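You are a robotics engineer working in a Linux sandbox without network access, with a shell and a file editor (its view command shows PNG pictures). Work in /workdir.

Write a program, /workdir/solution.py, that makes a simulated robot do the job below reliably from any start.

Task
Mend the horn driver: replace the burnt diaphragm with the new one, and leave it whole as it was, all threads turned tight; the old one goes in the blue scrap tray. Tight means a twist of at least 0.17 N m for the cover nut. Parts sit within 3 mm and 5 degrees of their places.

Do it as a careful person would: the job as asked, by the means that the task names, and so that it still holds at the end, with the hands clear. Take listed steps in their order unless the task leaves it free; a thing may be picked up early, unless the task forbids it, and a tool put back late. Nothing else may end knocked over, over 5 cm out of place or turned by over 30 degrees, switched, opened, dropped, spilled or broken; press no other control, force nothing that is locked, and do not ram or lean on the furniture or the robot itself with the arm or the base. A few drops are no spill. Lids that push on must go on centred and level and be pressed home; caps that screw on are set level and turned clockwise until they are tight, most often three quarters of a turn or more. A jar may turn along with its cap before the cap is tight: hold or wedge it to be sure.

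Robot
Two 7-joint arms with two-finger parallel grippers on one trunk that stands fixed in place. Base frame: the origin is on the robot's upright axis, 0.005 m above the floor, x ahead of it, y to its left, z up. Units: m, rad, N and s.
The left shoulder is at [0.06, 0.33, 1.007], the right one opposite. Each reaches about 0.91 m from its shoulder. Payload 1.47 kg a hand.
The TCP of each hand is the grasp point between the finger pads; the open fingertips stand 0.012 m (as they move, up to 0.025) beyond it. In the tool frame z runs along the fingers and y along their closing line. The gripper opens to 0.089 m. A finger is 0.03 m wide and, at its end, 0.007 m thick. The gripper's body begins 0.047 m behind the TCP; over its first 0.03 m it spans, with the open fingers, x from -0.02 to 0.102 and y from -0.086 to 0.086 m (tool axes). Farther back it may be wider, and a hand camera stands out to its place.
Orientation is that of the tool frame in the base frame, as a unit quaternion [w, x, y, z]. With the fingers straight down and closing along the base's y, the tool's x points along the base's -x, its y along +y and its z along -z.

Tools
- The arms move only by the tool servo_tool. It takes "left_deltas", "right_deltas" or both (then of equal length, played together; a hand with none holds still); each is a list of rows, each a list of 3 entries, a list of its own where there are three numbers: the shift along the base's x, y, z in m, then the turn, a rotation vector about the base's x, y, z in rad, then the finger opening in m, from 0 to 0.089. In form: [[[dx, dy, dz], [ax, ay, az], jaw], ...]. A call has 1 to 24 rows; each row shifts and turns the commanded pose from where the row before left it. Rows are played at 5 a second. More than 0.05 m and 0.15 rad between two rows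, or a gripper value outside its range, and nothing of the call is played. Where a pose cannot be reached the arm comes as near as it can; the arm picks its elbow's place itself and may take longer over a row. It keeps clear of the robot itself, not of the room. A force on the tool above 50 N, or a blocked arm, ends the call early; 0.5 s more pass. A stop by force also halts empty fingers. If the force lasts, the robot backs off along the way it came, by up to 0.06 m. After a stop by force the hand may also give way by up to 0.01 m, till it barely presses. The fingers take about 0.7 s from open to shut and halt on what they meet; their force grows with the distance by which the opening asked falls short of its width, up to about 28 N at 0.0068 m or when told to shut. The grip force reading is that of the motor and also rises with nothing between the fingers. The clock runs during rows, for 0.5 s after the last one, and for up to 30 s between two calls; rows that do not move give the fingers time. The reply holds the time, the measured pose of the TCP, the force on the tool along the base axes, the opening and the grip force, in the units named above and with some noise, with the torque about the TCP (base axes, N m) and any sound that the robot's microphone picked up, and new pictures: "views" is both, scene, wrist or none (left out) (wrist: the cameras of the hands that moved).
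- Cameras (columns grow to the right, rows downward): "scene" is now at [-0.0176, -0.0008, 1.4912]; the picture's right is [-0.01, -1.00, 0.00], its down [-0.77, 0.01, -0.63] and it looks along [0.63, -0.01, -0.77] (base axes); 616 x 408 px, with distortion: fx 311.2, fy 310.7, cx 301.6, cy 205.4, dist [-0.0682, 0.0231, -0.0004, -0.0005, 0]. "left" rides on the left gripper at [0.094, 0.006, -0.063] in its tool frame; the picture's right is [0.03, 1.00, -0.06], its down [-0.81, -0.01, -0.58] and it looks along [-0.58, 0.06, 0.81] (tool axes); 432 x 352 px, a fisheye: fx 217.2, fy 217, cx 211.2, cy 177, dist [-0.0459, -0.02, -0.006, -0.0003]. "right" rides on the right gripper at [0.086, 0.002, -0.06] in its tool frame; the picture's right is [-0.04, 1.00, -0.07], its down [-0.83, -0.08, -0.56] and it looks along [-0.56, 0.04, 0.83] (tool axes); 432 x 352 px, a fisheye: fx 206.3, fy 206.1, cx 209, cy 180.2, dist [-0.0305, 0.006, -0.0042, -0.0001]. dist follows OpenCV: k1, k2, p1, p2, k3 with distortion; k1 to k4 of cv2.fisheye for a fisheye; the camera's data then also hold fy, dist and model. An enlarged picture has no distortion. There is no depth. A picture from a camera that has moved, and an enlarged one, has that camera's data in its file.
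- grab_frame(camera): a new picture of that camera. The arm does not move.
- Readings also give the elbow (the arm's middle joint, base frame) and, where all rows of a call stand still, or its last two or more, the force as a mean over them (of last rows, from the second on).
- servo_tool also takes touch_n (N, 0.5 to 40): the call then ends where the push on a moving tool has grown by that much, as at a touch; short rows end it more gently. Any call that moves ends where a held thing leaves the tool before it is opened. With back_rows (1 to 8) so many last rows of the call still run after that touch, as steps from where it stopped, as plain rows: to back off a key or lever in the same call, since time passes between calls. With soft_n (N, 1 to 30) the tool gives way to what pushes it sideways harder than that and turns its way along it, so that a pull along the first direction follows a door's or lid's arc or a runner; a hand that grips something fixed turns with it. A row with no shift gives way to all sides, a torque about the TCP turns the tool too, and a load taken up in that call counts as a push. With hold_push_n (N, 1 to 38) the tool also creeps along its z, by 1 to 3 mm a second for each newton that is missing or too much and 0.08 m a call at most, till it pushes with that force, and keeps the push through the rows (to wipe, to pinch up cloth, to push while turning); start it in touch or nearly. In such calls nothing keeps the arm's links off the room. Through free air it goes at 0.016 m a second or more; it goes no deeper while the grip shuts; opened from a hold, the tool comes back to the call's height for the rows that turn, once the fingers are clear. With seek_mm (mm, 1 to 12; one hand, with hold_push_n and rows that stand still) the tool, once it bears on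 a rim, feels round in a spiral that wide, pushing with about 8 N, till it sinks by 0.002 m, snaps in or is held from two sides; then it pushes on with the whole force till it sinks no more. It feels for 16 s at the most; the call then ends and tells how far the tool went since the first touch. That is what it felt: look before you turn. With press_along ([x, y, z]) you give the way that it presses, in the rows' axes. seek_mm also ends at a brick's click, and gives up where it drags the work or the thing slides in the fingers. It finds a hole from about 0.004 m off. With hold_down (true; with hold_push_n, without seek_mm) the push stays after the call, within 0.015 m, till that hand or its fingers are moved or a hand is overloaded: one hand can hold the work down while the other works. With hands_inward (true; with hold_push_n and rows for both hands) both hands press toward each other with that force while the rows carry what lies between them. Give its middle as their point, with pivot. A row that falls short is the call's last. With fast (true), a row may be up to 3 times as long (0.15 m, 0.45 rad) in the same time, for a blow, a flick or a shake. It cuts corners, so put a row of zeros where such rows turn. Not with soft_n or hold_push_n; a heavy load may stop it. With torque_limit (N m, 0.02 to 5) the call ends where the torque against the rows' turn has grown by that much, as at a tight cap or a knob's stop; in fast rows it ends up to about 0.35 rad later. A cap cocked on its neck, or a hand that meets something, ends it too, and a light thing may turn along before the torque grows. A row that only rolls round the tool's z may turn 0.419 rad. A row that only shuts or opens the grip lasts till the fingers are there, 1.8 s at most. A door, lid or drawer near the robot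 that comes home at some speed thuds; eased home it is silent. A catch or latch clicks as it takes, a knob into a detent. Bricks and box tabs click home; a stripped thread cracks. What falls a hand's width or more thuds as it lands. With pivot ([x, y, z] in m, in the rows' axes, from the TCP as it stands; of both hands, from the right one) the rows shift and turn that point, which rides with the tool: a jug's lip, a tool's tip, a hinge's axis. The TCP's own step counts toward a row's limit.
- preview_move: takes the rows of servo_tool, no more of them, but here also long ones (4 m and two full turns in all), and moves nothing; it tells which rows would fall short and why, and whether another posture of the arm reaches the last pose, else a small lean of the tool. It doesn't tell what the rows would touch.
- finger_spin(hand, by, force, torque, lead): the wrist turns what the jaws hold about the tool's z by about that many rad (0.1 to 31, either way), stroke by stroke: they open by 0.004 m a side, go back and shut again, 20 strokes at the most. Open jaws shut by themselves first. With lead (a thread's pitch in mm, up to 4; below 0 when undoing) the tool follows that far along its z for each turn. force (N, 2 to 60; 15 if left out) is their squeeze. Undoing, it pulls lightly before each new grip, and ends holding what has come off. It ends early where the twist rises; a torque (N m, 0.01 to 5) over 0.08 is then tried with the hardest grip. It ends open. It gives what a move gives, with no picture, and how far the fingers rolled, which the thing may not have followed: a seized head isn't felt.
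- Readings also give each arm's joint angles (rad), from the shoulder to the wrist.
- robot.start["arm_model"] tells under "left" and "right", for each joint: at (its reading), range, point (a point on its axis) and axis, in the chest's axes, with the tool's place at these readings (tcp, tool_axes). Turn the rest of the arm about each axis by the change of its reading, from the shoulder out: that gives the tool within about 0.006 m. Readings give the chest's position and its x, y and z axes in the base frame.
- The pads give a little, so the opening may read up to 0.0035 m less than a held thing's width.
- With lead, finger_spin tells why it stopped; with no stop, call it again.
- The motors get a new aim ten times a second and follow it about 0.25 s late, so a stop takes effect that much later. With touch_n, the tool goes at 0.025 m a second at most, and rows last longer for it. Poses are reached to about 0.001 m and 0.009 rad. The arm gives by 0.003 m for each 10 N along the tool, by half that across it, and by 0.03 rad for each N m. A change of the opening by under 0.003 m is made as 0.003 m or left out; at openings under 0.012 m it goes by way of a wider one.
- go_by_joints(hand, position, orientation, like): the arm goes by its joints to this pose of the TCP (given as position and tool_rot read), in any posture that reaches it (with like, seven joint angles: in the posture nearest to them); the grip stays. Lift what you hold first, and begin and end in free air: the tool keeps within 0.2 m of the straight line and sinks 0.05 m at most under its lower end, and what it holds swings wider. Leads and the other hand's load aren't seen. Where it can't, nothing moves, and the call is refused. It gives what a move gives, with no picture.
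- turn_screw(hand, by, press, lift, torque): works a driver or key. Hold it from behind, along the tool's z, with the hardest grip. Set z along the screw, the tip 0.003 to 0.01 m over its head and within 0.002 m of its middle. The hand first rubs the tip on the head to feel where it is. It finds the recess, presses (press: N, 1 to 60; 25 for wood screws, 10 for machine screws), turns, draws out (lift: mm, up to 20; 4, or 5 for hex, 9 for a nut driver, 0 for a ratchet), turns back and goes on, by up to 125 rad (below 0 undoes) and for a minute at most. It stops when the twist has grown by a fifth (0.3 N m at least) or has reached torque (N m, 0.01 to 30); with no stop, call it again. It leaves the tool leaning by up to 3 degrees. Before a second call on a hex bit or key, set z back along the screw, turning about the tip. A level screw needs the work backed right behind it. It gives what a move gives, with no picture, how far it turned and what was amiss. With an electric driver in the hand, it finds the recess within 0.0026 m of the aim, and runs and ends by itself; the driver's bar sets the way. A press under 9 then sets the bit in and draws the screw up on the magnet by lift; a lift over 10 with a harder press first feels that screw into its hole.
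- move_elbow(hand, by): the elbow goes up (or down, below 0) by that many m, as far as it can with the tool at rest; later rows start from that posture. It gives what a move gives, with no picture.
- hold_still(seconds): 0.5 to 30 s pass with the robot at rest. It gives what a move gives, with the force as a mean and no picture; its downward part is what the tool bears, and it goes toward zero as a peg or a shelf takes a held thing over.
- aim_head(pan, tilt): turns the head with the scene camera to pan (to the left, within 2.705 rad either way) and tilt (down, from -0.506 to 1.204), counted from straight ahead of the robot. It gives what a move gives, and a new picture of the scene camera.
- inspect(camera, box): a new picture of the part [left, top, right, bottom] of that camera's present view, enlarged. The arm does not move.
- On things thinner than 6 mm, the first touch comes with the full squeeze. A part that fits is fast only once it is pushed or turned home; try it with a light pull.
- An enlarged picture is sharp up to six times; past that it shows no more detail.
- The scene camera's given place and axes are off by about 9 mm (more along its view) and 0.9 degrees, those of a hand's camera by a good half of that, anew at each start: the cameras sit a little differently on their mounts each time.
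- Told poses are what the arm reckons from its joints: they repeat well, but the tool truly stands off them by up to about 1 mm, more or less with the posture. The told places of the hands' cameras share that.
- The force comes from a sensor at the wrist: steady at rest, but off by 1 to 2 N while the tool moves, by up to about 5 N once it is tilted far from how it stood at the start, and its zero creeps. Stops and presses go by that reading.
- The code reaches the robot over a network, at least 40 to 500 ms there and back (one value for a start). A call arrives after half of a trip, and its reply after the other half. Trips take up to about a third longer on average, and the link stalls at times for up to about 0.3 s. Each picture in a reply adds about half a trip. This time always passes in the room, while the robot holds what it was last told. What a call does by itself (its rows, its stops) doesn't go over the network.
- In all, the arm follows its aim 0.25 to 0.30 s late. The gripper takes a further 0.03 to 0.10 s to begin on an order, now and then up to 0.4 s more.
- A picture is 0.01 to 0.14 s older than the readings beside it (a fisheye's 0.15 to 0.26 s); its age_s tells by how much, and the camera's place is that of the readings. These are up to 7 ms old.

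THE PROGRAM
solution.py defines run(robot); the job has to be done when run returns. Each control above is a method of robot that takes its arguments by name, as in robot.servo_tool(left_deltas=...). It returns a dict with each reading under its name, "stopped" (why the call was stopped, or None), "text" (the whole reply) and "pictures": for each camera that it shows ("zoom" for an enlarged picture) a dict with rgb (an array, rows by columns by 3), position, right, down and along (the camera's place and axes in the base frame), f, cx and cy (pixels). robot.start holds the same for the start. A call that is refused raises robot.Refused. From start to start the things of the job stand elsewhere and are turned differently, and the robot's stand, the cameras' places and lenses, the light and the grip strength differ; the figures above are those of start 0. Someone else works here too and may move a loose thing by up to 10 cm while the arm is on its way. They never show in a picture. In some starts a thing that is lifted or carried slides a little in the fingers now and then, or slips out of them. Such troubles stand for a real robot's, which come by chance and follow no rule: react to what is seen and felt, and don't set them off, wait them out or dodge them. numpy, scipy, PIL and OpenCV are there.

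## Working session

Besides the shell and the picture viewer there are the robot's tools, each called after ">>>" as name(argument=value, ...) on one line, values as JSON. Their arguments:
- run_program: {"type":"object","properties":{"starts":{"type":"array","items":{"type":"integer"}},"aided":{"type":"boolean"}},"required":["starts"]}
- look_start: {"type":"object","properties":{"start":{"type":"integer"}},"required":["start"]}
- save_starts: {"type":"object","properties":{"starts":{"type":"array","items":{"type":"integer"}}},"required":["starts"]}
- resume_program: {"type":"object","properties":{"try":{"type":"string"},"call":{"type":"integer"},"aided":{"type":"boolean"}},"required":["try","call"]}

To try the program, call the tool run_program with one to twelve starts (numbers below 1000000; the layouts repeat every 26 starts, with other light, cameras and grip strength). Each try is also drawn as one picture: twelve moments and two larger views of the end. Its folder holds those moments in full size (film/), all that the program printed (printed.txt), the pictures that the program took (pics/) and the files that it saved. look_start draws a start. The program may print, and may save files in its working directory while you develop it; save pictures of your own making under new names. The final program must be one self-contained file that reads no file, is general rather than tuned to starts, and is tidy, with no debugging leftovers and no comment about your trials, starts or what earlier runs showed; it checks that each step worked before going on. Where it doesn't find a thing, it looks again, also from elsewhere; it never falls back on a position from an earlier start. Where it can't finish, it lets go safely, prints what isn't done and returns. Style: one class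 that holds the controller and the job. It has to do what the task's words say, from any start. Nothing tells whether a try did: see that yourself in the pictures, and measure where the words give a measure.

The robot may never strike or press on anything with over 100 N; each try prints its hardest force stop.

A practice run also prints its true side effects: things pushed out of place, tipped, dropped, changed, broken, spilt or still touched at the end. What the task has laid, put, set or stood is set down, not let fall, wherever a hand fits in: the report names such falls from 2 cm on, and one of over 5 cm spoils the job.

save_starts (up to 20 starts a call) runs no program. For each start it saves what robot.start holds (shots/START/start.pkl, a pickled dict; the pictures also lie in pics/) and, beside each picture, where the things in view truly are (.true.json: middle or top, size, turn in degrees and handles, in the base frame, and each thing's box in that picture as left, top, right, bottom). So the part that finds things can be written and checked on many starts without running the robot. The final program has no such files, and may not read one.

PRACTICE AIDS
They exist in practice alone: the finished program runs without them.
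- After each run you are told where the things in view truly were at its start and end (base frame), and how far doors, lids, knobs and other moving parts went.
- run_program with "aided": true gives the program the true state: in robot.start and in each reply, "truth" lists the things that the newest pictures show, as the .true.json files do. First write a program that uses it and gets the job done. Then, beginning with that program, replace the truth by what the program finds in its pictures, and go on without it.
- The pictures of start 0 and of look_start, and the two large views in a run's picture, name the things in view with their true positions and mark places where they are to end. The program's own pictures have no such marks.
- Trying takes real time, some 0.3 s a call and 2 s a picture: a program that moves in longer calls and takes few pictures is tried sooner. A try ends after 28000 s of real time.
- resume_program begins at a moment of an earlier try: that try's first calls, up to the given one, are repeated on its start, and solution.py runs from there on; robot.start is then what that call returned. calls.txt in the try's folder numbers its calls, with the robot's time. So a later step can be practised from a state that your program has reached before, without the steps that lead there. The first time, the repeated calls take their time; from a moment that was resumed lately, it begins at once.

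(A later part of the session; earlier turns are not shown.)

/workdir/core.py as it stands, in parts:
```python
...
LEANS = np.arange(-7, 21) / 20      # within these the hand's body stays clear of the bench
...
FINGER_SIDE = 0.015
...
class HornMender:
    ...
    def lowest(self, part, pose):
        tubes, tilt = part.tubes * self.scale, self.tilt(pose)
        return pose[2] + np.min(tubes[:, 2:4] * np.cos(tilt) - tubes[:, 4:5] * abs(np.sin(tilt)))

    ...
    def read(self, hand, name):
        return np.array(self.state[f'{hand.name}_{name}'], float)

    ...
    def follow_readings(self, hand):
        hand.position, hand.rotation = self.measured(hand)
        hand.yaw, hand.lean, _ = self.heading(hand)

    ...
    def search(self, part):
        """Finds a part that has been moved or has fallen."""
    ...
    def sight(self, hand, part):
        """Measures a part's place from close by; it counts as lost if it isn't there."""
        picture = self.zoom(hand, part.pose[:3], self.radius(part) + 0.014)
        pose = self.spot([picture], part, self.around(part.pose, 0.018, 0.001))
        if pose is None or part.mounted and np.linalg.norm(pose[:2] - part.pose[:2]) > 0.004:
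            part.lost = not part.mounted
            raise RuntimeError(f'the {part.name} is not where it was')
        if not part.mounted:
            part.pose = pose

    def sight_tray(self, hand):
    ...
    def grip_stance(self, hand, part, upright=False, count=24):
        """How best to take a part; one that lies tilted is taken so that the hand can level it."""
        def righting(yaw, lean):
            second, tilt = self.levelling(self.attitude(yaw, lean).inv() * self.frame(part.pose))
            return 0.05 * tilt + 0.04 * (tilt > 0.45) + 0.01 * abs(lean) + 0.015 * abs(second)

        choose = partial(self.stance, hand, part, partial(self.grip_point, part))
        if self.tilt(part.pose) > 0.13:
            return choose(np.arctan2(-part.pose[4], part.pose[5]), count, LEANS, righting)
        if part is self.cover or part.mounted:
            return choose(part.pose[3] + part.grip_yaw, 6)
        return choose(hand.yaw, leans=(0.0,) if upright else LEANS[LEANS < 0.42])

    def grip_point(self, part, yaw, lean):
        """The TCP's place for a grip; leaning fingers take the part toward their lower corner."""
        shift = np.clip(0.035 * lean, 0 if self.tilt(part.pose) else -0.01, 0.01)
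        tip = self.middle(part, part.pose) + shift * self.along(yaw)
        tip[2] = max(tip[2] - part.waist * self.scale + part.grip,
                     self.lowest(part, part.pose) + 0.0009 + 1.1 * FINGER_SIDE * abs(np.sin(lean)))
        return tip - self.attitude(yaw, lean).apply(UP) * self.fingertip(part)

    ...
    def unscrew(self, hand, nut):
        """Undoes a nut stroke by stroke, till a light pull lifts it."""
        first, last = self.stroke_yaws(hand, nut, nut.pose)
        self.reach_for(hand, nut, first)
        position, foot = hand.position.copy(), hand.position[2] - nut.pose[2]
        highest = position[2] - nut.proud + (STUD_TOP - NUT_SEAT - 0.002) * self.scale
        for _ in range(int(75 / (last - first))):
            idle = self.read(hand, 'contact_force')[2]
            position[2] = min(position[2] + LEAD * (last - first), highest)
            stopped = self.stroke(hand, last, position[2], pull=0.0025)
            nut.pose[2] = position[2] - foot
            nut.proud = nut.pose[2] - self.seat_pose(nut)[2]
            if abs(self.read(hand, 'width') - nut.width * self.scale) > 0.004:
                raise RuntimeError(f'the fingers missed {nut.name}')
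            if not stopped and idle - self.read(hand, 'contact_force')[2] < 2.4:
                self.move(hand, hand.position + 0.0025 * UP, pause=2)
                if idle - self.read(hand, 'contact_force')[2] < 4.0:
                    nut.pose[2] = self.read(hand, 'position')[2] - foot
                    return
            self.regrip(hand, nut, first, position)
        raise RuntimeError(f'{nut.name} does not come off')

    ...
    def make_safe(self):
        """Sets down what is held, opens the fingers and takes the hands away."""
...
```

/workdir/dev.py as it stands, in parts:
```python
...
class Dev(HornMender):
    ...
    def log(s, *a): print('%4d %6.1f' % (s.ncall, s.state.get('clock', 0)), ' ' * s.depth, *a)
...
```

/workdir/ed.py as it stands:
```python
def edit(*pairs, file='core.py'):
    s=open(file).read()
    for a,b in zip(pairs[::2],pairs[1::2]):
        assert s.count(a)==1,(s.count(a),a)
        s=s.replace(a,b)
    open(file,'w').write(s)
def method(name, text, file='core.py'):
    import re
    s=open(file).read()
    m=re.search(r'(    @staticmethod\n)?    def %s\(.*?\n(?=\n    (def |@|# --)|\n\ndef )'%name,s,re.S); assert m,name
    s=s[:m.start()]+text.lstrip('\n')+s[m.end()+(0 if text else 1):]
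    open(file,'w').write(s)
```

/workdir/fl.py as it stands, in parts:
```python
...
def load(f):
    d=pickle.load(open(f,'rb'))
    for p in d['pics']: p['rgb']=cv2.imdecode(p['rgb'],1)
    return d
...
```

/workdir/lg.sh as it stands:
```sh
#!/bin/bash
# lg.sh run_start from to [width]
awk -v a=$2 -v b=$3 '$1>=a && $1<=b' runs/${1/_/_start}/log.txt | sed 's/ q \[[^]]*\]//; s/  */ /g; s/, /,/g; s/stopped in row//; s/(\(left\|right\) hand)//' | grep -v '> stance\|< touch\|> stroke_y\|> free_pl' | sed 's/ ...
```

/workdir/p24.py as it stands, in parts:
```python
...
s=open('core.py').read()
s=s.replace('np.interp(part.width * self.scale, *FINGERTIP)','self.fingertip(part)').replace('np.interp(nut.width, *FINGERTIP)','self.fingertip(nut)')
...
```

>>> run_program(starts=[39,40,41,42,43,44,45,46,47,48,49,50], aided=true)

```text
start 39: the program ran to its end; ended at 1193 s after 568 calls; force stops 0; side effects: none; picture: runs/047_start39/film.png
truly, at the start (base frame, m): horn driver magnet middle [0.621, 0.188, 0.802], turned -77.0 degrees; new diaphragm middle [0.628, 0.0, 0.771], turned 158.0 degrees; throat cover middle [0.621, 0.188, 0.835], turned -77.0 degrees; cover nut middle [0.671, 0.199, 0.836], turned -77.0 degrees; cover nut middle [0.587, 0.225, 0.836], turned -77.0 degrees; cover nut middle [0.606, 0.14, 0.836], turned -77.0 degrees; blue scrap tray top [0.68, -0.163, 0.768], turned -96.0 degrees; spirit bottle cap middle [0.793, 0.433, 0.894], turned -126.0 degrees; blue scrap tray middle [0.68, -0.163, 0.775], turned -96.0 degrees; cleaning spirit bottle middle [0.793, 0.433, 0.831], turned -126.0 degrees; green capacitor middle [0.767, -0.087, 0.774], turned -92.0 degrees; black capacitor middle [0.773, -0.148, 0.778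], turned -133.0 degrees; steel dish middle [0.815, 0.279, 0.783], turned -73.0 degrees
truly, at the end (base frame, m): horn driver magnet middle [0.621, 0.188, 0.802], turned -77.0 degrees; new diaphragm middle [0.621, 0.188, 0.814], turned 82.0 degrees; throat cover middle [0.62, 0.188, 0.835], turned -77.0 degrees; cover nut middle [0.67, 0.199, 0.836], turned 31.0 degrees; cover nut middle [0.587, 0.225, 0.836], turned -23.0 degrees; cover nut middle [0.606, 0.14, 0.836], turned -11.0 degrees; burnt diaphragm middle [0.679, -0.162, 0.775], turned -11.0 degrees; blue scrap tray top [0.68, -0.163, 0.768], turned -96.0 degrees; black motorbike key middle [0.577, -0.792, 0.768], turned -157.0 degrees
truly, parts that move: supply volts knob turns from -135 (shut) to 135 (open) degrees: -135 at the start, -135 to -135 on the way, -135 at the end; supply power switch turns from -11 (shut) to 11 (open) degrees: -11 at the start, -11 to -11 on the way, -11 at the end
210 492.9 pick ('the burnt diaphragm is not where it was')
339 714.1 pick ('the nut 1 slipped out of the fingers')
The horn driver is mended.

start 40: the program ran to its end; ended at 790 s after 341 calls; force stops 0; side effects: none; picture: runs/047_start40/film.png
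truly, at the start (base frame, m): horn driver magnet middle [0.735, 0.185, 0.79], turned -94.0 degrees; new diaphragm middle [0.747, -0.025, 0.758], turned -174.0 degrees; throat cover middle [0.734, 0.185, 0.824], turned -94.0 degrees; cover nut middle [0.787, 0.181, 0.826], turned 31.0 degrees; cover nut middle [0.712, 0.232, 0.825], turned -94.0 degrees; cover nut middle [0.705, 0.142, 0.827], turned -145.0 degrees; blue scrap tray top [0.686, -0.128, 0.755], turned -101.0 degrees; blue scrap tray middle [0.686, -0.128, 0.763], turned -101.0 degrees; brown capacitor middle [0.797, -0.092, 0.766], turned -111.0 degrees
truly, at the end (base frame, m): horn driver magnet middle [0.689, 0.193, 0.79], turned -99.0 degrees; new diaphragm middle [0.831, -0.025, 0.758], turned -174.0 degrees; spacer ring middle [0.636, 0.051, 0.754], turned -97.0 degrees; throat cover middle [0.703, 0.401, 0.764], turned -100.0 degrees; cover nut middle [0.716, 0.08, 0.759], turned -70.0 degrees; cover nut middle [0.705, 0.297, 0.759], turned -7.0 degrees; cover nut middle [0.671, -0.019, 0.759], turned 107.0 degrees; burnt diaphragm middle [0.684, -0.126, 0.762], turned -116.0 degrees; blue scrap tray top [0.686, -0.128, 0.755], turned -101.0 degrees
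truly, parts that move: supply power switch turns from -11 (shut) to 11 (open) degrees: -11 at the start, -11 to -11 on the way, -11 at the end; supply volts knob turns from -135 (shut) to 135 (open) degrees: -135 at the start, -135 to -135 on the way, -135 at the end
206 487.1 pick ('the new diaphragm is not where it was')
234 544.7 NOTE ['row 2 (row 2: the arm is stretched; short by 0.011 m and 0.0 rad)']
234 544.7 pick ('the right arm fell short of its goal')
251 584.3 NOTE ['row 2 (row 2: the arm is stretched; short by 0.011 m and 0.0 rad)']
251 584.3 pick ('the right arm fell short of its goal')
268 625.3 NOTE ['row 2 (row 2: the arm is stretched; short by 0.023 m and 0.0 rad)']
268 625.3 pick ('the right arm fell short of its goal')
285 662.9 NOTE ['row 2 (row 2: the arm is stretched; short by 0.023 m and 0.0 rad)']
285 662.9 pick ('the right arm fell short of its goal')
302 702.2 NOTE ['row 2 (row 2: the arm is stretched; short by 0.023 m and 0.0 rad)']
302 702.2 pick ('the right arm fell short of its goal')
319 742.1 NOTE ['row 2 (row 2: the arm is stretched; short by 0.02 m and 0.0 rad)']
Not done: fit the new diaphragm, fit the spacer ring, fit the cover, tighten nut 1, tighten nut 2, tighten nut 3, put th

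start 41: the program ran to its end; ended at 1046 s after 453 calls; force stops 0; side effects: none; picture: runs/047_start41/film.png
truly, at the start (base frame, m): horn driver magnet middle [0.627, 0.257, 0.798], turned -45.0 degrees; new diaphragm middle [0.792, 0.1, 0.767], turned 81.0 degrees; throat cover middle [0.626, 0.256, 0.832], turned -45.0 degrees; cover nut middle [0.663, 0.293, 0.835], turned -163.0 degrees; cover nut middle [0.577, 0.27, 0.833], turned -45.0 degrees; cover nut middle [0.64, 0.207, 0.834], turned 111.0 degrees; blue scrap tray top [0.738, -0.014, 0.764], turned -66.0 degrees; blue scrap tray middle [0.738, -0.014, 0.771], turned -66.0 degrees; spirit bottle cap middle [0.794, 0.584, 0.89], turned -46.0 degrees; steel dish middle [0.772, 0.462, 0.778], turned -73.0 degrees; cleaning spirit bottle middle [0.794, 0.584, 0.827], turned -46.0 degrees; green capacitor middle [0.821, 0.007, 0.77], turned -63.0 degrees
truly, at the end (base frame, m): horn driver magnet middle [0.626, 0.257, 0.798], turned -44.0 degrees; new diaphragm middle [0.627, 0.257, 0.811], turned -111.0 degrees; spacer ring middle [0.627, 0.257, 0.816], turned -44.0 degrees; throat cover middle [0.627, 0.257, 0.832], turned -44.0 degrees; cover nut middle [0.662, 0.294, 0.833], turned -173.0 degrees; cover nut middle [0.577, 0.27, 0.833], turned -176.0 degrees; cover nut middle [0.64, 0.208, 0.833], turned 120.0 degrees; burnt diaphragm middle [0.735, -0.015, 0.771], turned -82.0 degrees; blue scrap tray top [0.738, -0.014, 0.764], turned -66.0 degrees
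truly, parts that move: supply volts knob turns from -135 (shut) to 135 (open) degrees: -135 at the start, -135 to -135 on the way, -135 at the end; supply power switch turns from -11 (shut) to 11 (open) degrees: -11 at the start, -11 to -11 on the way, -11 at the end
The horn driver is mended.

start 42: the program ran to its end; ended at 955 s after 425 calls; force stops 0; side effects: none; picture: runs/047_start42/film.png
truly, at the start (base frame, m): horn driver magnet middle [0.647, -0.058, 0.797], turned -119.0 degrees; new diaphragm middle [0.535, -0.273, 0.765], turned -154.0 degrees; throat cover middle [0.647, -0.058, 0.83], turned -119.0 degrees; cover nut middle [0.692, -0.084, 0.832], turned -119.0 degrees; cover nut middle [0.646, -0.007, 0.832], turned 29.0 degrees; cover nut middle [0.602, -0.085, 0.832], turned -119.0 degrees; blue scrap tray top [0.59, -0.36, 0.762], turned -117.0 degrees; blue scrap tray middle [0.59, -0.36, 0.769], turned -117.0 degrees; spirit bottle cap middle [0.87, 0.17, 0.888], turned -53.0 degrees; brown capacitor middle [0.695, -0.356, 0.774], turned -58.0 degrees; cleaning spirit bottle middle [0.87, 0.17, 0.825], turned -53.0 degrees; steel dish middle [0.838, 0.03, 0.776], turned -128.0 degrees; black capacitor middle [0.713, -0.406, 0.771], turned -95.0 degrees
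truly, at the end (base frame, m): horn driver magnet middle [0.647, -0.058, 0.797], turned -120.0 degrees; new diaphragm middle [0.648, -0.058, 0.81], turned 179.0 degrees; throat cover middle [0.647, -0.058, 0.83], turned -120.0 degrees; cover nut middle [0.692, -0.084, 0.832], turned -10.0 degrees; cover nut middle [0.647, -0.006, 0.832], turned 91.0 degrees; cover nut middle [0.602, -0.084, 0.832], turned -50.0 degrees; burnt diaphragm middle [0.591, -0.359, 0.769], turned -117.0 degrees; blue scrap tray top [0.59, -0.36, 0.762], turned -117.0 degrees; clear glass fuse middle [0.66, -0.546, 0.761], turned -62.0 degrees; blue scrap tray middle [0.59, -0.36, 0.769], turned -117.0 degrees; red iron switch middle [0.695, -0.626, 0.786], turned to -11.0 degrees (shut -11.0, open 11.0)
truly, parts that move: red iron switch turns from -11 (shut) to 11 (open) degrees: -11 at the start, -11 to -11 on the way, -11 at the end; supply volts knob turns from -135 (shut) to 135 (open) degrees: -135 at the start, -135 to -135 on the way, -135 at the end; supply power switch turns from -11 (shut) to 11 (open) degrees: -11 at the start, -11 to -11 on the way, -11 at the end
The horn driver is mended.

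start 43: the program ran to its end; ended at 1181 s after 536 calls; force stops 0; side effects: none; picture: runs/047_start43/film.png
truly, at the start (base frame, m): horn driver magnet middle [0.641, 0.199, 0.794], turned -139.0 degrees; new diaphragm middle [0.671, -0.132, 0.762], turned -82.0 degrees; throat cover middle [0.641, 0.199, 0.828], turned -139.0 degrees; cover nut middle [0.676, 0.159, 0.83], turned 11.0 degrees; cover nut middle [0.658, 0.248, 0.829], turned -139.0 degrees; cover nut middle [0.59, 0.189, 0.83], turned -70.0 degrees; blue scrap tray top [0.697, 0.005, 0.759], turned 52.0 degrees; blue scrap tray middle [0.697, 0.005, 0.766], turned 52.0 degrees
truly, at the end (base frame, m): horn driver magnet middle [0.641, 0.199, 0.794], turned -141.0 degrees; new diaphragm middle [0.642, 0.198, 0.807], turned 136.0 degrees; spacer ring middle [0.642, 0.198, 0.812], turned -141.0 degrees; throat cover middle [0.641, 0.198, 0.828], turned -141.0 degrees; cover nut middle [0.674, 0.158, 0.829], turned -117.0 degrees; cover nut middle [0.66, 0.247, 0.829], turned 49.0 degrees; cover nut middle [0.59, 0.191, 0.829], turned -148.0 degrees; burnt diaphragm middle [0.697, 0.004, 0.766], turned -128.0 degrees; blue scrap tray top [0.697, 0.005, 0.759], turned 52.0 degrees
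truly, parts that move: supply power switch turns from -11 (shut) to 11 (open) degrees: -11 at the start, -11 to -11 on the way, -11 at the end; supply volts knob turns from -135 (shut) to 135 (open) degrees: -135 at the start, -135 to -135 on the way, -135 at the end
The horn driver is mended.

start 44: the program ran to its end; ended at 1097 s after 484 calls; force stops 0; side effects: none; picture: runs/047_start44/film.png
truly, at the start (base frame, m): horn driver magnet middle [0.587, 0.313, 0.8], turned -105.0 degrees; new diaphragm middle [0.691, 0.119, 0.768], turned -159.0 degrees; throat cover middle [0.587, 0.313, 0.834], turned -105.0 degrees; cover nut middle [0.638, 0.299, 0.836], turned -159.0 degrees; cover nut middle [0.574, 0.364, 0.838], turned 9.0 degrees; cover nut middle [0.55, 0.276, 0.835], turned -105.0 degrees; blue scrap tray top [0.582, 0.024, 0.764], turned -73.0 degrees; blue scrap tray middle [0.582, 0.024, 0.77], turned -73.0 degrees; spirit bottle cap middle [0.731, 0.557, 0.89], turned -60.0 degrees; steel dish middle [0.696, 0.405, 0.777], turned -93.0 degrees; cleaning spirit bottle middle [0.731, 0.557, 0.827], turned -60.0 degrees; brown capacitor middle [0.74, 0.046, 0.776], turned -61.0 degrees; green capacitor middle [0.76, 0.006, 0.771], turned -36.0 degrees; black capacitor middle [0.788, 0.024, 0.772], turned -129.0 degrees; supply power switch middle [0.806, 0.454, 0.823], turned to -11.0 degrees (shut -11.0, open 11.0)
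truly, at the end (base frame, m): horn driver magnet middle [0.586, 0.313, 0.8], turned -104.0 degrees; new diaphragm middle [0.587, 0.314, 0.813], turned -142.0 degrees; spacer ring middle [0.588, 0.314, 0.818], turned -104.0 degrees; throat cover middle [0.586, 0.314, 0.834], turned -104.0 degrees; cover nut middle [0.638, 0.301, 0.835], turned -95.0 degrees; cover nut middle [0.571, 0.364, 0.835], turned 78.0 degrees; cover nut middle [0.55, 0.275, 0.835], turned 16.0 degrees; burnt diaphragm middle [0.584, 0.024, 0.771], turned -74.0 degrees; blue scrap tray top [0.582, 0.024, 0.764], turned -73.0 degrees; spirit bottle cap middle [0.731, 0.557, 0.89], turned -60.0 degrees
truly, parts that move: supply power switch turns from -11 (shut) to 11 (open) degrees: -11 at the start, -11 to -11 on the way, -11 at the end; supply volts knob turns from -135 (shut) to 135 (open) degrees: -135 at the start, -135 to -135 on the way, -135 at the end
The horn driver is mended.

start 45: the program ran to its end; ended at 1143 s after 452 calls; force stops 0; side effects: none; picture: runs/047_start45/film.png
truly, at the start (base frame, m): horn driver magnet middle [0.696, 0.201, 0.807], turned -116.0 degrees; new diaphragm middle [0.782, 0.022, 0.776], turned 62.0 degrees; throat cover middle [0.695, 0.201, 0.84], turned -116.0 degrees; cover nut middle [0.741, 0.179, 0.842], turned -146.0 degrees; cover nut middle [0.692, 0.252, 0.843], turned 85.0 degrees; cover nut middle [0.653, 0.173, 0.842], turned -116.0 degrees; blue scrap tray top [0.703, -0.099, 0.773], turned -80.0 degrees; blue scrap tray middle [0.703, -0.099, 0.781], turned -80.0 degrees
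truly, at the end (base frame, m): horn driver magnet middle [0.695, 0.201, 0.807], turned -116.0 degrees; new diaphragm middle [0.695, 0.202, 0.82], turned 55.0 degrees; spacer ring middle [0.696, 0.202, 0.825], turned -117.0 degrees; throat cover middle [0.695, 0.202, 0.84], turned -117.0 degrees; cover nut middle [0.741, 0.179, 0.842], turned 174.0 degrees; cover nut middle [0.692, 0.252, 0.842], turned -26.0 degrees; cover nut middle [0.653, 0.173, 0.842], turned -6.0 degrees; burnt diaphragm middle [0.702, -0.098, 0.78], turned -110.0 degrees; blue scrap tray top [0.703, -0.099, 0.773], turned -80.0 degrees
truly, parts that move: supply volts knob turns from -135 (shut) to 135 (open) degrees: -135 at the start, -135 to -135 on the way, -135 at the end; supply power switch turns from -11 (shut) to 11 (open) degrees: -11 at the start, -11 to -11 on the way, -11 at the end
The horn driver is mended.

start 46: the program ran to its end; ended at 1011 s after 449 calls; force stops 0; side effects: none; picture: runs/047_start46/film.png
truly, at the start (base frame, m): horn driver magnet middle [0.637, 0.334, 0.796], turned -51.0 degrees; new diaphragm middle [0.575, 0.132, 0.764], turned 150.0 degrees; throat cover middle [0.636, 0.334, 0.831], turned -51.0 degrees; cover nut middle [0.678, 0.368, 0.832], turned -51.0 degrees; cover nut middle [0.587, 0.353, 0.832], turned 71.0 degrees; cover nut middle [0.645, 0.282, 0.834], turned 157.0 degrees; blue scrap tray top [0.709, 0.083, 0.761], turned 109.0 degrees
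truly, at the end (base frame, m): horn driver magnet middle [0.636, 0.335, 0.796], turned -52.0 degrees; new diaphragm middle [0.637, 0.335, 0.809], turned -152.0 degrees; spacer ring middle [0.637, 0.336, 0.814], turned -52.0 degrees; throat cover middle [0.637, 0.334, 0.831], turned -52.0 degrees; cover nut middle [0.678, 0.368, 0.832], turned 24.0 degrees; cover nut middle [0.587, 0.354, 0.832], turned -23.0 degrees; cover nut middle [0.644, 0.282, 0.832], turned 123.0 degrees; burnt diaphragm middle [0.71, 0.083, 0.768], turned -56.0 degrees; blue scrap tray top [0.709, 0.083, 0.761], turned 109.0 degrees; black motorbike key middle [0.601, -0.696, 0.76], turned -153.0 degrees
truly, parts that move: supply volts knob turns from -135 (shut) to 135 (open) degrees: -135 at the start, -135 to -135 on the way, -135 at the end; supply power switch turns from -11 (shut) to 11 (open) degrees: -11 at the start, -11 to -11 on the way, -11 at the end; test fan turns from 0 (shut) to 360 (open) degrees: -0 at the start, -0 to -0 on the way, -0 at the end
59 147.8 NOTE ['heard: thud']
59 147.8 lower_onto_bench ('the nut 1 slipped out of the fingers')
The horn driver is mended.

start 47: the program ran to its end; ended at 1183 s after 476 calls; force stops 0; side effects: none; picture: runs/047_start47/film.png
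truly, at the start (base frame, m): horn driver magnet middle [0.663, 0.026, 0.791], turned -95.0 degrees; new diaphragm middle [0.554, -0.104, 0.76], turned -155.0 degrees; throat cover middle [0.663, 0.026, 0.825], turned -95.0 degrees; cover nut middle [0.714, 0.021, 0.828], turned 94.0 degrees; cover nut middle [0.642, 0.073, 0.828], turned -147.0 degrees; cover nut middle [0.633, -0.016, 0.826], turned -95.0 degrees; blue scrap tray top [0.646, -0.208, 0.758], turned -101.0 degrees
truly, at the end (base frame, m): horn driver magnet middle [0.663, 0.026, 0.791], turned -94.0 degrees; new diaphragm middle [0.664, 0.026, 0.804], turned 68.0 degrees; throat cover middle [0.664, 0.026, 0.825], turned -94.0 degrees; cover nut middle [0.715, 0.022, 0.826], turned -173.0 degrees; cover nut middle [0.641, 0.072, 0.826], turned -48.0 degrees; cover nut middle [0.635, -0.016, 0.826], turned 116.0 degrees; burnt diaphragm middle [0.646, -0.207, 0.765], turned 85.0 degrees; blue scrap tray top [0.646, -0.208, 0.758], turned -101.0 degrees; black motorbike key middle [0.505, -0.83, 0.757], turned -162.0 degrees
truly, parts that move: supply volts knob turns from -135 (shut) to 135 (open) degrees: -135 at the start, -135 to -135 on the way, -135 at the end; supply power switch turns from -11 (shut) to 11 (open) degrees: -11 at the start, -11 to -11 on the way, -11 at the end
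The horn driver is mended.

start 48: the program ran to its end; ended at 1182 s after 524 calls; force stops 0; side effects: none; picture: runs/047_start48/film.png
truly, at the start (base frame, m): horn driver magnet middle [0.69, 0.232, 0.796], turned -120.0 degrees; new diaphragm middle [0.776, 0.089, 0.764], turned 106.0 degrees; throat cover middle [0.69, 0.233, 0.83], turned -120.0 degrees; cover nut middle [0.735, 0.206, 0.832], turned -99.0 degrees; cover nut middle [0.69, 0.285, 0.831], turned 32.0 degrees; cover nut middle [0.644, 0.207, 0.831], turned -120.0 degrees; blue scrap tray top [0.721, -0.031, 0.761], turned 80.0 degrees
truly, at the end (base frame, m): horn driver magnet middle [0.69, 0.233, 0.796], turned -119.0 degrees; new diaphragm middle [0.691, 0.233, 0.809], turned 106.0 degrees; throat cover middle [0.691, 0.233, 0.83], turned -119.0 degrees; cover nut middle [0.736, 0.208, 0.831], turned 83.0 degrees; cover nut middle [0.689, 0.286, 0.831], turned -80.0 degrees; cover nut middle [0.645, 0.206, 0.831], turned -17.0 degrees; burnt diaphragm middle [0.722, -0.028, 0.768], turned -99.0 degrees; blue scrap tray top [0.721, -0.031, 0.761], turned 80.0 degrees
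truly, parts that move: supply volts knob turns from -135 (shut) to 135 (open) degrees: -135 at the start, -135 to -135 on the way, -135 at the end; supply power switch turns from -11 (shut) to 11 (open) degrees: -11 at the start, -11 to -11 on the way, -11 at the end
144 396.9 pick ('the cover slipped out of the fingers')
165 444.0 lower_onto_bench ('the cover slipped out of the fingers')
The horn driver is mended.

start 49: the program ran to its end; ended at 1034 s after 518 calls; force stops 0; side effects: none; picture: runs/047_start49/film.png
truly, at the start (base frame, m): horn driver magnet middle [0.655, -0.006, 0.792], turned -110.0 degrees; new diaphragm middle [0.543, -0.189, 0.76], turned -35.0 degrees; throat cover middle [0.655, -0.006, 0.826], turned -110.0 degrees; cover nut middle [0.705, -0.024, 0.829], turned 169.0 degrees; cover nut middle [0.646, 0.046, 0.828], turned -176.0 degrees; cover nut middle [0.615, -0.04, 0.829], turned 40.0 degrees; blue scrap tray top [0.66, -0.187, 0.756], turned 84.0 degrees; blue scrap tray middle [0.66, -0.187, 0.763], turned 84.0 degrees; green capacitor middle [0.725, -0.279, 0.763], turned -64.0 degrees; brown capacitor middle [0.769, -0.212, 0.768], turned -138.0 degrees
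truly, at the end (base frame, m): horn driver magnet middle [0.654, -0.004, 0.792], turned -111.0 degrees; new diaphragm middle [0.653, -0.003, 0.804], turned -68.0 degrees; throat cover middle [0.654, -0.003, 0.826], turned -111.0 degrees; cover nut middle [0.703, -0.022, 0.827], turned 83.0 degrees; cover nut middle [0.645, 0.048, 0.827], turned 168.0 degrees; cover nut middle [0.613, -0.037, 0.827], turned 70.0 degrees; burnt diaphragm middle [0.661, -0.184, 0.764], turned -74.0 degrees; blue scrap tray top [0.66, -0.187, 0.756], turned 84.0 degrees
truly, parts that move: supply volts knob turns from -135 (shut) to 135 (open) degrees: -135 at the start, -135 to -135 on the way, -135 at the end; supply power switch turns from -11 (shut) to 11 (open) degrees: -11 at the start, -11 to -11 on the way, -11 at the end; red iron switch turns from -11 (shut) to 11 (open) degrees: -11 at the start, -11 to -11 on the way, -11 at the end
93 188.8 pick ('the nut 2 does not come free')
The horn driver is mended.

start 50: the program ran to its end; ended at 970 s after 418 calls; force stops 0; side effects: none; picture: runs/047_start50/film.png
truly, at the start (base frame, m): horn driver magnet middle [0.652, 0.375, 0.792], turned -57.0 degrees; new diaphragm middle [0.799, 0.108, 0.761], turned 156.0 degrees; throat cover middle [0.652, 0.374, 0.826], turned -57.0 degrees; cover nut middle [0.696, 0.403, 0.828], turned -102.0 degrees; cover nut middle [0.606, 0.399, 0.828], turned -57.0 degrees; cover nut middle [0.655, 0.322, 0.828], turned -57.0 degrees; blue scrap tray top [0.649, 0.134, 0.757], turned 60.0 degrees; steel dish middle [0.741, 0.575, 0.771], turned -104.0 degrees; blue scrap tray middle [0.649, 0.134, 0.764], turned 60.0 degrees; spirit bottle cap middle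 [0.783, 0.692, 0.883], turned -116.0 degrees
truly, at the end (base frame, m): horn driver magnet middle [0.652, 0.374, 0.792], turned -57.0 degrees; new diaphragm middle [0.652, 0.373, 0.805], turned -153.0 degrees; spacer ring middle [0.652, 0.373, 0.81], turned -57.0 degrees; throat cover middle [0.652, 0.373, 0.826], turned -57.0 degrees; cover nut middle [0.696, 0.402, 0.828], turned 78.0 degrees; cover nut middle [0.605, 0.398, 0.828], turned -56.0 degrees; cover nut middle [0.655, 0.322, 0.828], turned -31.0 degrees; burnt diaphragm middle [0.65, 0.134, 0.764], turned -120.0 degrees; blue scrap tray top [0.649, 0.134, 0.757], turned 60.0 degrees
truly, parts that move: supply volts knob turns from -135 (shut) to 135 (open) degrees: -135 at the start, -135 to -135 on the way, -135 at the end; supply power switch turns from -11 (shut) to 11 (open) degrees: -11 at the start, -11 to -11 on the way, -11 at the end; test fan turns from 0 (shut) to 360 (open) degrees: -0 at the start, -0 to -0 on the way, -0 at the end
The horn driver is mended.
```

```bash
cd /workdir && ./lg.sh 047_40 203 236 170 | grep -v "> grip_st"; ls runs/047_start40/s*.pkl | tail -3; ./lg.sh 047_49 84 94 170
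```

```text
 203 479.8 > spot_tray [ 0.6865 -0.1277 0.7499] 0.22
 203 479.8 < spot_tray namespace(pose=array([ 0.6867,-0.1277,0.7499,1.3734,0. ,0. ]),size=array([0.1051,0.0898]))
 203 479.8 ===== fit the new diaphragm
 203 479.8 < grip_stance ((0.09002517426418913),(-0.6309684834264806),(0.3))
 203 479.8 < grip_stance ((0.07102215750204283),(0.261799387799149),(0.2))
 203 479.8 > pick left new diaphragm
 203 479.8 < grip_stance ((0.09002517426418913),(-0.6309684834264806),(0.3))
 204 482.3 . l 6 {} [0.7479,-0.0218,0.8905] F [0.2,0.1,-0.3] w 0.0653 0.1 
 205 487.1 . l 5 {'touch_n': 6} [0.7479,-0.0218,0.7946] F [0.2,0.0,-0.2] w 0.0653 0.1 
 206 487.1 SETBACK pick RuntimeError('the new diaphragm is not where it was')
 206 487.1 > make_safe
 207 488.6 . l 2 {} [0.7479,-0.0219,0.7947] F [0.1,0.2,-0.1] w 0.0745 0.1 
 208 490.0 . l 4 {} [0.748,-0.0218,0.8249] F [0.1,0.2,-0.2] w 0.0745 0.0 
 209 491.2 . l 2 {} [0.7477,-0.0216,0.8906] F [-0.1,0.0,-0.1] w 0.0745 0.1 
 210 493.3 . l 7 {} [0.5404,0.0846,1.0082] F [0.5,0.2,0.4] w 0.0745 0.1 
 211 496.1 > search new diaphragm
 213 500.9 . l 6 {} [0.6572,0.0245,0.9898] F [0.2,0.0,0.0] w 0.0887 0.2 
 214 500.9 fit#46 search new diaphragm (0,1) [ 0.8321 -0.0252 0.7499 0. 0. 0. ] score 0.71 err [ 1.1 -0.2 -1.1] tilt 0
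 214 500.9 > examine left new diaphragm [ 0.8321 -0.0252 0.7547]
 215 503.7 . l 5 {} [0.6961,0.0419,0.8996] F [0.3,-0.1,-0.1] w 0.0887 0.0 
 217 507.6 . l 16 {} [0.6866,0.0218,0.8998] F [0.2,0.0,-0.2] w 0.0887 0.1 
 218 507.6 fit#47 examine new diaphragm (0,1,2,4,5) [ 0.8314 -0.0261 0.751 0. 0.0065 -0.0139] score 0.63 err [ 0.4 -1.1 -0. ] tilt 0
 218 507.6 < examine [ 0.8314 -0.0261 0.751 0. 0.0065 -0.0139]
 218 507.6 < grip_stance ((2.9032127385277127),(-0.3230138908320278),(0.4))
 218 507.6 < grip_stance ((2.6338849820407533),(0.261799387799149),(0.4))
 218 507.6 > calibrate right 0.004 0.0259
 219 514.2 . l 5 {} [0.5441,0.0918,1.0066] F [0.0,-0.3,0.2] w 0.0887 0.0 
 222 523.3 . r 7 {} [0.6921,-0.0801,0.9695] F [0.4,-0.3,0.3] w 0.0887 0.1 
 224 523.3 fit#48 sight_marks new diaphragm (0,1,2) [ 0.8314 -0.0161 0.7553 0. 0. 0. ] score 0.84 err [0.4 8.9 4.3] tilt 0
 225 525.5 . r 5 {} [0.7127,-0.069,0.8849] F [0.4,-0.1,0.2] w 0.0887 0.2 
 226 525.5 fit#49 sight_marks new diaphragm (0,1,2) [ 0.831 -0.0167 0.7541 0. 0. 0. ] score 0.84 err [0. 8.3 3.1] tilt 0
 227 530.2 . r 18 {} [0.7129,-0.0678,0.8847] F [0.7,-0.3,-0.3] w 0.0887 0.1 
 228 530.2 fit#50 sight_marks new diaphragm (0,1,2) [ 0.822 -0.0274 0.7511 0. 0. 0. ] score 0.83 err [-9. -2.4 0.1] tilt 0
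 229 534.8 . r 18 {} [0.7134,-0.0694,0.8846] F [0.6,-0.2,0.3] w 0.0887 0.1 
 230 534.8 fit#51 sight_marks new diaphragm (0,1,2) [ 0.8363 -0.0316 0.7515 0. 0. 0. ] score 0.84 err [ 5.3 -6.6 0.5] tilt 0
 231 536.9 . r 5 {} [0.6909,-0.0789,0.9697] F [0.9,0.2,-0.1] w 0.0887 0.0 
 232 536.9 fit#52 sight_marks new diaphragm (0,1,2) [ 0.8359 -0.0317 0.7519 0. 0. 0. ] score 0.82 err [ 4.9 -6.7 0.9] tilt 0
 232 536.9 < calibrate (array([[ 0.8306,-0.025 ,0.7548]]),array([-0.0462,0.4471,-0.8933]))
 232 536.9 > pick right new diaphragm
 232 536.9 < grip_stance ((2.6274157755651175),(0.28260230701949607),(0.4))
 233 541.9 . r 19 {} [0.8021,-0.0345,0.89] F [0.6,-0.3,0.2] w 0.0649 0.0 
 234 544.7 . r 5 {'touch_n': 6} [0.8177,-0.029,0.8372] F [0.7,-0.6,0.1] w 0.0649 0.0 
 234 544.7 NOTE ['row 2 (row 2: the arm is stretched; short by 0.011 m and 0.0 rad)']
 234 544.7 SETBACK pick RuntimeError('the right arm fell short of its goal')
 234 544.7 > make_safe
 235 545.8 . r 2 {} [0.8177,-0.0291,0.8371] F [0.7,-0.5,0.1] w 0.0741 0.1 
 236 547.2 . r 4 {} [0.8158,-0.0296,0.8657] F [0.7,-0.5,0.2] w 0.0741 0.0 
runs/047_start40/s0180.pkl
runs/047_start40/s0203.pkl
runs/047_start40/s0336.pkl
 84 173.6 . r 3 {'touch_n': 6} [0.6228,0.0393,0.8691] F [-0.1,0.1,0.2] w 0.0332 0.0 
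 85 173.6 fit#31 sight nut 2 (0,1) [ 0.6256 0.04 0.8196 -0.2222 0. 0. ] score 0.70 err [-1.4 0. -0.4] tilt 0
 86 175.0 . r 3 {} [0.6228,0.0394,0.8693] F [-0.1,0.1,0.3] w 0.0332 0.0 
 87 177.6 . r 10 {'touch_n': 6} [0.6228,0.0392,0.848] F [-0.2,-0.2,0.5] w 0.0332 0.0 
 88 181.6 . r 16 {} [0.6189,0.041,0.8496] F [-6.3,-0.6,-0.5] w 0.0201 27.7 
 89 182.8 . r 3 {} [0.6189,0.041,0.8496] F [-4.9,0.7,-3.4] w 0.0201 27.9 
 90 184.4 . r 6 {'touch_n': 14} [0.6207,0.0419,0.8567] F [-1.4,2.4,-4.1] w 0.0196 27.5  5 : the force on the tool changed by as muc
 91 185.3 . r 2 {'touch_n': 14} [0.6207,0.042,0.8566] F [-8.2,-1.3,1.8] w 0.0196 28.3 
 92 187.4 . r 2 {} [0.6209,0.042,0.8571] F [0.1,0.1,0.6] w 0.0292 0.0 
 93 188.8 . r 4 {} [0.6227,0.0399,0.8823] F [0.0,0.1,-0.1] w 0.0292 0.0 
 93 188.8 SETBACK pick RuntimeError('the nut 2 does not come free')
 93 188.8 > make_safe
 94 190.0 . r 2 {} [0.6228,0.0398,0.8822] F [0.0,0.0,0.1] w 0.0381 0.1 
```

```bash
cd /workdir && ./lg.sh 047_49 0 130 170 | grep "fit#.*\(check_dr\|sight \)\|=====\|< calib"; grep -h "check_driver magnet" runs/047_*/log.txt | sed 's/.*score//' | tr -d '[]' | awk '{e=sqrt($3*$3+$4*$4); if(e>2.0) n++; N++; if(e>2.5) print} END{print n,N}'
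```

```text
 0 0.0 ===== move the right arm aside
 1 4.6 ===== move the left arm aside
 2 9.2 ===== find the driver
 19 38.6 < calibrate (array([[ 0.6543,-0.0048,0.8301],[ 0.7041,-0.0219,0.8327],[ 0.6443,0.0467,0.8318],[ 0.6146,-0.0394,0.8323]]),array([-0.0632,0.5472,-0.8346]))
 23 48.8 ===== find the tray and the new diaphragm
 29 55.2 ===== bring the driver within reach
 32 60.6 fit#24 check_driver magnet (0,1,3) [ 0.6549 -0.0046 0.7518 -0.3319 0. 0. ] score 0.86 err [-0.1 1.4 -0.2] tilt 0
 35 65.2 fit#25 sight cover (0,1) [ 0.6543 -0.0051 0.8127 -0.3319 0. 0. ] score 0.55 err [-0.7 0.9 -0.3] tilt 0
 52 90.4 fit#26 check_driver magnet (0,1,3) [ 0.639 -0.0101 0.7518 -0.2374 0. 0. ] score 0.73 err [-2. 0.9 -0.2] tilt 0
 52 90.4 ===== take off nut 1
 54 92.7 fit#27 check_driver magnet (0,1,3) [ 0.6389 -0.0102 0.7518 -0.2597 0. 0. ] score 0.71 err [-2.1 0.8 -0.2] tilt 0
 57 98.1 fit#28 sight nut 1 (0,1) [ 0.6902 -0.0237 0.8206 -0.2597 0. 0. ] score 0.73 err [-0.8 1.3 -0.4] tilt 0
 78 160.5 fit#29 sight nut 1 (0,1) [ 0.7112 -0.0954 0.7518 -1.5685 0. 0. ] score 0.80 err [-0.8 0.6 -0.2] tilt 0
 78 160.5 ===== take off nut 2
 81 163.5 fit#30 check_driver magnet (0,1,3) [ 0.6382 -0.0109 0.7518 -0.2222 0. 0. ] score 0.73 err [-1.8 0.1 -0.2] tilt 0
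 85 173.6 fit#31 sight nut 2 (0,1) [ 0.6256 0.04 0.8196 -0.2222 0. 0. ] score 0.70 err [-1.4 0. -0.4] tilt 0
 100 201.8 fit#32 check_driver magnet (0,1,3) [ 0.6377 -0.009 0.7518 -0.2289 0. 0. ] score 0.81 err [-1.3 1. -0.2] tilt 0
 103 206.5 fit#33 sight nut 2 (0,1) [ 0.6232 0.0412 0.8204 -0.2289 0. 0. ] score 0.71 err [-1.8 0.2 0.4] tilt 0
 0.88 err -46.1   8.4  -1.1 tilt 0
 0.88 err -46.1   8.3  -1.1 tilt 0
 0.83 err -45.9   8.   -1.1 tilt 0
12 185
```

```bash
cd /workdir && cat > t6.py <<'EOF'
import glob,pickle,numpy as np
R={}
for f in glob.glob('runs/04[7]_*/f*.pkl')+glob.glob('runs/033_*/f*.pkl'):
    d=pickle.load(open(f,'rb'))
    if d['who']!='sight' or d['pose'][2]<0.79: continue
    key={'nut': 'cover nut', 'cov': 'throat cover', 'spa': 'ring', 'bur': 'burnt', 'new': 'new dia'}[d['part'][:3]]
    T=[t for t in d['truth'] if key in t['name'] and 'centre' in t]
    if not T: continue
    t=min(T,key=lambda t:np.linalg.norm(d['pose'][:2]-t['centre'][:2])); c=np.array(t['centre'][:2])
    R.setdefault(key,[]).append([np.linalg.norm(x[:2]-c)*1000 for x in (d['guess'],d['pose'],(d['guess']+d['pose'])/2)])
for k,v in R.items():
    v=np.array(v); print(k,len(v),'rms',np.sqrt((v**2).mean(0)).round(2),'max',v.max(0).round(1))
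EOF
python3 t6.py
```

```text
ring 21 rms [4.09 0.84 2.18] max [8.6 1.5 4.4]
cover nut 73 rms [8.82 7.47 7.89] max [49.6 46.4 48. ]
burnt 24 rms [2.24 0.91 1.41] max [3.3 1.7 2.2]
throat cover 37 rms [1.04 0.97 0.95] max [2.1 1.6 1.8]
```

```bash
cd /workdir && cat > t6.py <<'EOF'
import glob,re,numpy as np
V=[]
num=lambda s:np.array(re.findall(r'-?\d+\.?\d*',s),float)
for f in glob.glob('runs/04[7]_*/log.txt')+glob.glob('runs/033_*/log.txt'):
    drv=None
    import pickle
    sc=pickle.load(open(sorted(glob.glob(f.replace('log.txt','f*.pkl')))[-1],'rb'))['scale']
    for l in open(f):
        if 'check_driver magnet' in l: drv=num(re.findall(r'\[(.*?)\]',l)[0])
        m=re.search(r'sight nut (\d)',l)
        if m and 'err' in l:
            p,e=[num(x) for x in re.findall(r'\[(.*?)\]',l)[:2]]
            if p[2]<0.79 or np.abs(e).max()>10: continue
            a=drv[3]+(int(m[1])-1)*2*np.pi/3
            prior=drv[:2]+0.0517*sc*np.array([np.cos(a),np.sin(a)]); t=p[:2]-e[:2]/1000
            V.append([np.linalg.norm(x-t)*1000 for x in (prior,p[:2],(prior+p[:2])/2)])
V=np.array(V); print(len(V),np.sqrt((V**2).mean(0)),V.max(0),np.percentile(V,90,axis=0))
EOF
python3 t6.py
```

```text
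71 [1.8207946  1.48741197 1.56384267] [10.62694234  9.25904963  9.94265963] [2.27583081 1.64012195 1.6975509 ]
```

```bash
cd /workdir && cat > p27.py <<'EOF'
from ed import *
edit('''            part.lost = not part.mounted
            raise RuntimeError(f'the {part.name} is not where it was')
        if not part.mounted:
            part.pose = pose
''','''            if not part.mounted or part.threaded and len(part.tried) > 1:
                part.mounted, part.lost = False, True
            raise RuntimeError(f'the {part.name} is not where it was')
        part.pose = pose
''',
'''                if idle - self.read(hand, 'contact_force')[2] < 4.0:
                    nut.pose[2] = self.read(hand, 'position')[2] - foot
''','''                level = self.read(hand, 'position')[2]
                if idle - self.read(hand, 'contact_force')[2] < 4.0 and level > hand.position[2] - 0.003:
                    nut.pose[2] = level - foot
''',
'''        if part is self.cover or part.mounted:
            return choose(part.pose[3] + part.grip_yaw, 6)
        return choose(hand.yaw, leans=(0.0,) if upright else LEANS[LEANS < 0.42])
''','''        leans = (0.0,) if upright or part.mounted else LEANS
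        if part is self.cover or part.mounted:
            return choose(part.pose[3] + part.grip_yaw, 6, leans)
        return choose(hand.yaw, 24, leans)
''',
'''        tip[2] = max(tip[2] - part.waist * self.scale + part.grip,
                     self.lowest(part, part.pose) + 0.0009 + 1.1 * FINGER_SIDE * abs(np.sin(lean)))
''','''        floor = self.lowest(part, part.pose) + max(0.0009, part.grip - 0.0021)
        tip[2] = max(tip[2] - part.waist * self.scale + part.grip, floor + 1.1 * FINGER_SIDE * abs(np.sin(lean)))
''')
EOF
python3 p27.py; grep -h -B3 "touch_n': 14" runs/047_*/log.txt | grep -A1 " 3 {}" | head -0; python3 - <<'EOF'
import glob,re,numpy as np
# rise in the two pull tests at the end of unscrewing
num=lambda s:np.array(re.findall(r'-?\d+\.?\d*',s),float)
V=[]
for f in glob.glob('/workdir/runs/047_*/log.txt')+glob.glob('/workdir/runs/033_*/log.txt'):
    L=[l for l in open(f) if re.search(r' \. [lr] ',l)]
    for i,l in enumerate(L):
        if "touch_n': 14" in l and ' 3 {}' in L[i-1] and re.search(r'[lr] 1\d \{\}',L[i-2]):
            z=[num(re.findall(r'\[(.*?)\]',L[j])[0])[2] for j in (i-1,i)]
            V.append(z[1]-0.025-z[0])
V=np.sort(V)*1000; print(len(V),V[:5],V[-8:])
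EOF
cat core.py dev.py > solution.py && cat >> solution.py <<'EOF'
RESUME=('047_start40/s0203.pkl','fit the new','''
for h in s.hands: s.follow_readings(h)
s.new.lost=True
s.make_safe()
''')
STOP_AFTER='fit the spacer'
EOF
```

```text
73 [-17.9  -1.   -0.8  -0.7  -0.7] [0.9 1.  1.  1.1 1.1 1.1 1.3 1.4]
```

>>> resume_program(try="047_start40", call=206, aided=true)

```text
start 40: the program ran to its end; ended at 592 s after 58 calls; force stops 0; side effects: none; picture: runs/048_start40/film.png
truly, at the start (base frame, m): horn driver magnet middle [0.735, 0.185, 0.79], turned -94.0 degrees; new diaphragm middle [0.747, -0.025, 0.758], turned -174.0 degrees; throat cover middle [0.734, 0.185, 0.824], turned -94.0 degrees; cover nut middle [0.787, 0.181, 0.826], turned 31.0 degrees; cover nut middle [0.712, 0.232, 0.825], turned -94.0 degrees; cover nut middle [0.705, 0.142, 0.827], turned -145.0 degrees; blue scrap tray top [0.686, -0.128, 0.755], turned -101.0 degrees; blue scrap tray middle [0.686, -0.128, 0.763], turned -101.0 degrees; brown capacitor middle [0.797, -0.092, 0.766], turned -111.0 degrees
truly, at the end (base frame, m): horn driver magnet middle [0.689, 0.193, 0.79], turned -99.0 degrees; new diaphragm middle [0.689, 0.194, 0.803], turned -147.0 degrees; spacer ring middle [0.636, 0.051, 0.754], turned -97.0 degrees; throat cover middle [0.703, 0.401, 0.764], turned -100.0 degrees; cover nut middle [0.716, 0.08, 0.759], turned -70.0 degrees; cover nut middle [0.705, 0.297, 0.759], turned -7.0 degrees; cover nut middle [0.671, -0.019, 0.759], turned 107.0 degrees; burnt diaphragm middle [0.684, -0.126, 0.762], turned -116.0 degrees; blue scrap tray top [0.686, -0.128, 0.755], turned -101.0 degrees
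truly, parts that move: red iron switch turns from -11 (shut) to 11 (open) degrees: -11 at the start, -11 to -11 on the way, -11 at the end
Not done: fit the spacer ring, fit the cover, tighten nut 1, tighten nut 2, tighten nut 3, put the driver back in its pl
```

```bash
cd /workdir && ./lg.sh 048_40 12 45 170 | grep -v "> grip_st"
```

```text
 12 506.9 fit#2 examine new diaphragm (0,1,2,4,5) [ 0.8311 -0.0266 0.7513 0. 0.007 -0.0102] score 0.64 err [ 0.1 -1.6 0.3] tilt 0
 12 506.9 < examine [ 0.8311 -0.0266 0.7513 0. 0.007 -0.0102]
 12 506.9 < grip_stance ((0.2328775892597728),(-0.5868037589423278),(0.75))
 12 506.9 < grip_stance ((0.23325572940684378),(-0.2589705297122104),(0.75))
 12 506.9 > pick left new diaphragm
 12 506.9 < grip_stance ((0.2328775892597728),(-0.5868037589423278),(0.75))
 13 515.6 . l 14 {} [0.8267,-0.0222,0.89] F [-0.1,0.3,-0.3] w 0.0649 0.1 
 14 520.4 . l 5 {'touch_n': 6} [0.8262,-0.0224,0.7965] F [-0.2,0.4,0.0] w 0.0649 0.0 
 15 520.4 fit#3 sight new diaphragm (0,1) [ 0.8311 -0.0265 0.7499 0. 0. 0. ] score 0.54 err [ 0.1 -1.5 -1.1] tilt 0
 16 521.9 . l 3 {} [0.8262,-0.0224,0.7965] F [-0.1,0.5,0.0] w 0.0649 0.2 
 17 523.1 . l 3 {} [0.8261,-0.0235,0.7955] F [-0.1,0.4,0.0] w 0.0649 0.1 
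 18 524.4 . l 3 {} [0.8272,-0.0234,0.7964] F [-0.1,0.5,-0.1] w 0.0649 0.1 
 19 526.6 . l 8 {'touch_n': 6} [0.8273,-0.023,0.7795] F [0.0,0.4,0.1] w 0.0649 0.0 
 20 528.3 . l 3 {} [0.8274,-0.023,0.7797] F [-0.1,0.4,0.1] w 0.0513 27.6 
 21 530.1 . l 6 {'touch_n': 14} [0.8272,-0.0233,0.8043] F [0.1,0.5,-0.4] w 0.0513 27.3 
 21 530.1 > put_down left 
 21 530.1 > lower_onto_bench left new diaphragm [0.64 0.3 0.7499]
 22 531.6 . l 3 {} [0.8269,-0.0233,0.8897] F [0.5,0.6,-0.3] w 0.0507 26.6 
 23 534.8 . l 13 {} [0.6366,0.304,0.8901] F [-0.1,0.4,0.0] w 0.0507 26.6 
 24 539.4 . l 3 {'touch_n': 4.0} [0.6365,0.3031,0.7915] F [0.0,0.6,-0.1] w 0.0507 26.3 
 24 539.4 > touch_down left 0.7797
 25 543.2 . l 19 {'touch_n': 3.0} [0.6369,0.3037,0.7792] F [-0.1,0.6,0.6] w 0.0507 26.3  16 : the force on the tool changed by as muc
 25 543.2 < lower_onto_bench True
 26 544.4 . l 2 {} [0.6369,0.3036,0.7792] F [-0.1,0.4,0.2] w 0.0595 0.0 
 27 545.9 . l 4 {} [0.6361,0.3033,0.8084] F [0.0,0.3,0.1] w 0.0595 0.1 
 28 545.9 fit#4 sight new diaphragm (0,1) [0.6421 0.3008 0.7499 0.0048 0. 0. ] score 0.53 err [-188.9 325.8 -1.1] tilt 0
 28 545.9 > check_driver left
 29 547.5 . l 3 {} [0.6364,0.3031,0.8894] F [-0.1,0.4,-0.1] w 0.0595 0.1 
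 30 549.8 . l 8 {} [0.6654,0.2096,0.9098] F [0.4,-0.1,0.0] w 0.0887 0.0 
 31 549.8 fit#5 check_driver magnet (0,1,3) [ 0.6893 0.1938 0.7499 -0.1699 0. 0. ] score 0.74 err [ 0.3 0.8 -1.1] tilt 0
 31 549.8 > pick left new diaphragm
 31 549.8 < grip_stance ((0.00028803028251297313),(-0.5868037589423283),0.0)
 32 552.2 . l 5 {} [0.6424,0.3011,0.8896] F [0.2,-0.3,0.1] w 0.0649 0.0 
 33 557.2 . l 5 {'touch_n': 6} [0.6419,0.3011,0.791] F [0.2,0.0,0.0] w 0.0649 0.0 
 34 557.2 fit#6 sight new diaphragm (0,1) [0.6417 0.3009 0.7499 0.0048 0. 0. ] score 0.59 err [-189.3 325.9 -1.1] tilt 0
 35 558.7 . l 3 {} [0.6419,0.3011,0.7911] F [0.2,-0.1,0.0] w 0.0649 0.2 
 36 560.9 . l 8 {'touch_n': 6} [0.6422,0.3011,0.7738] F [0.1,0.0,0.1] w 0.0649 0.0 
 37 562.6 . l 3 {} [0.6422,0.3011,0.774] F [0.1,0.0,0.2] w 0.0513 27.7 
 38 564.4 . l 6 {'touch_n': 14} [0.6425,0.3014,0.799] F [0.2,0.0,-0.3] w 0.0513 27.4 
 38 564.4 > lower_onto_seat left new diaphragm 0.0031 0.0016
 39 565.7 . l 3 {} [0.6417,0.3012,0.8889] F [0.1,0.2,-0.2] w 0.0513 27.8 
 40 567.5 . l 6 {} [0.6902,0.1944,0.8899] F [0.3,0.1,-0.2] w 0.0513 27.4 
 41 569.8 . l 3 {'touch_n': 5} [0.6901,0.1946,0.8602] F [0.2,0.0,0.0] w 0.0513 27.7 
 41 569.8 > sight_held left
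 42 569.8 fit#7 sight_held new diaphragm (0,1,2,4,5) [0.6903 0.1945 0.8374 0.4187 0.002 0.0019] score 0.69 err [-140.7 219.5 86.4] tilt 0
 42 569.8 < sight_held True
 43 571.1 . l 1 {} [0.6902,0.1945,0.8603] F [0.2,0.0,-0.1] w 0.0513 27.6 
 44 572.3 . l 3 {} [0.6899,0.1945,0.8592] F [0.2,0.0,0.1] w 0.0513 27.6 
 45 573.6 . l 3 {} [0.6893,0.1938,0.859] F [0.3,-0.1,0.0] w 0.0513 28.1 
```

```bash
cd /workdir && cp core.py core_bak49.py; cat core.py dev.py > solution.py
```

```text
(no output)
```

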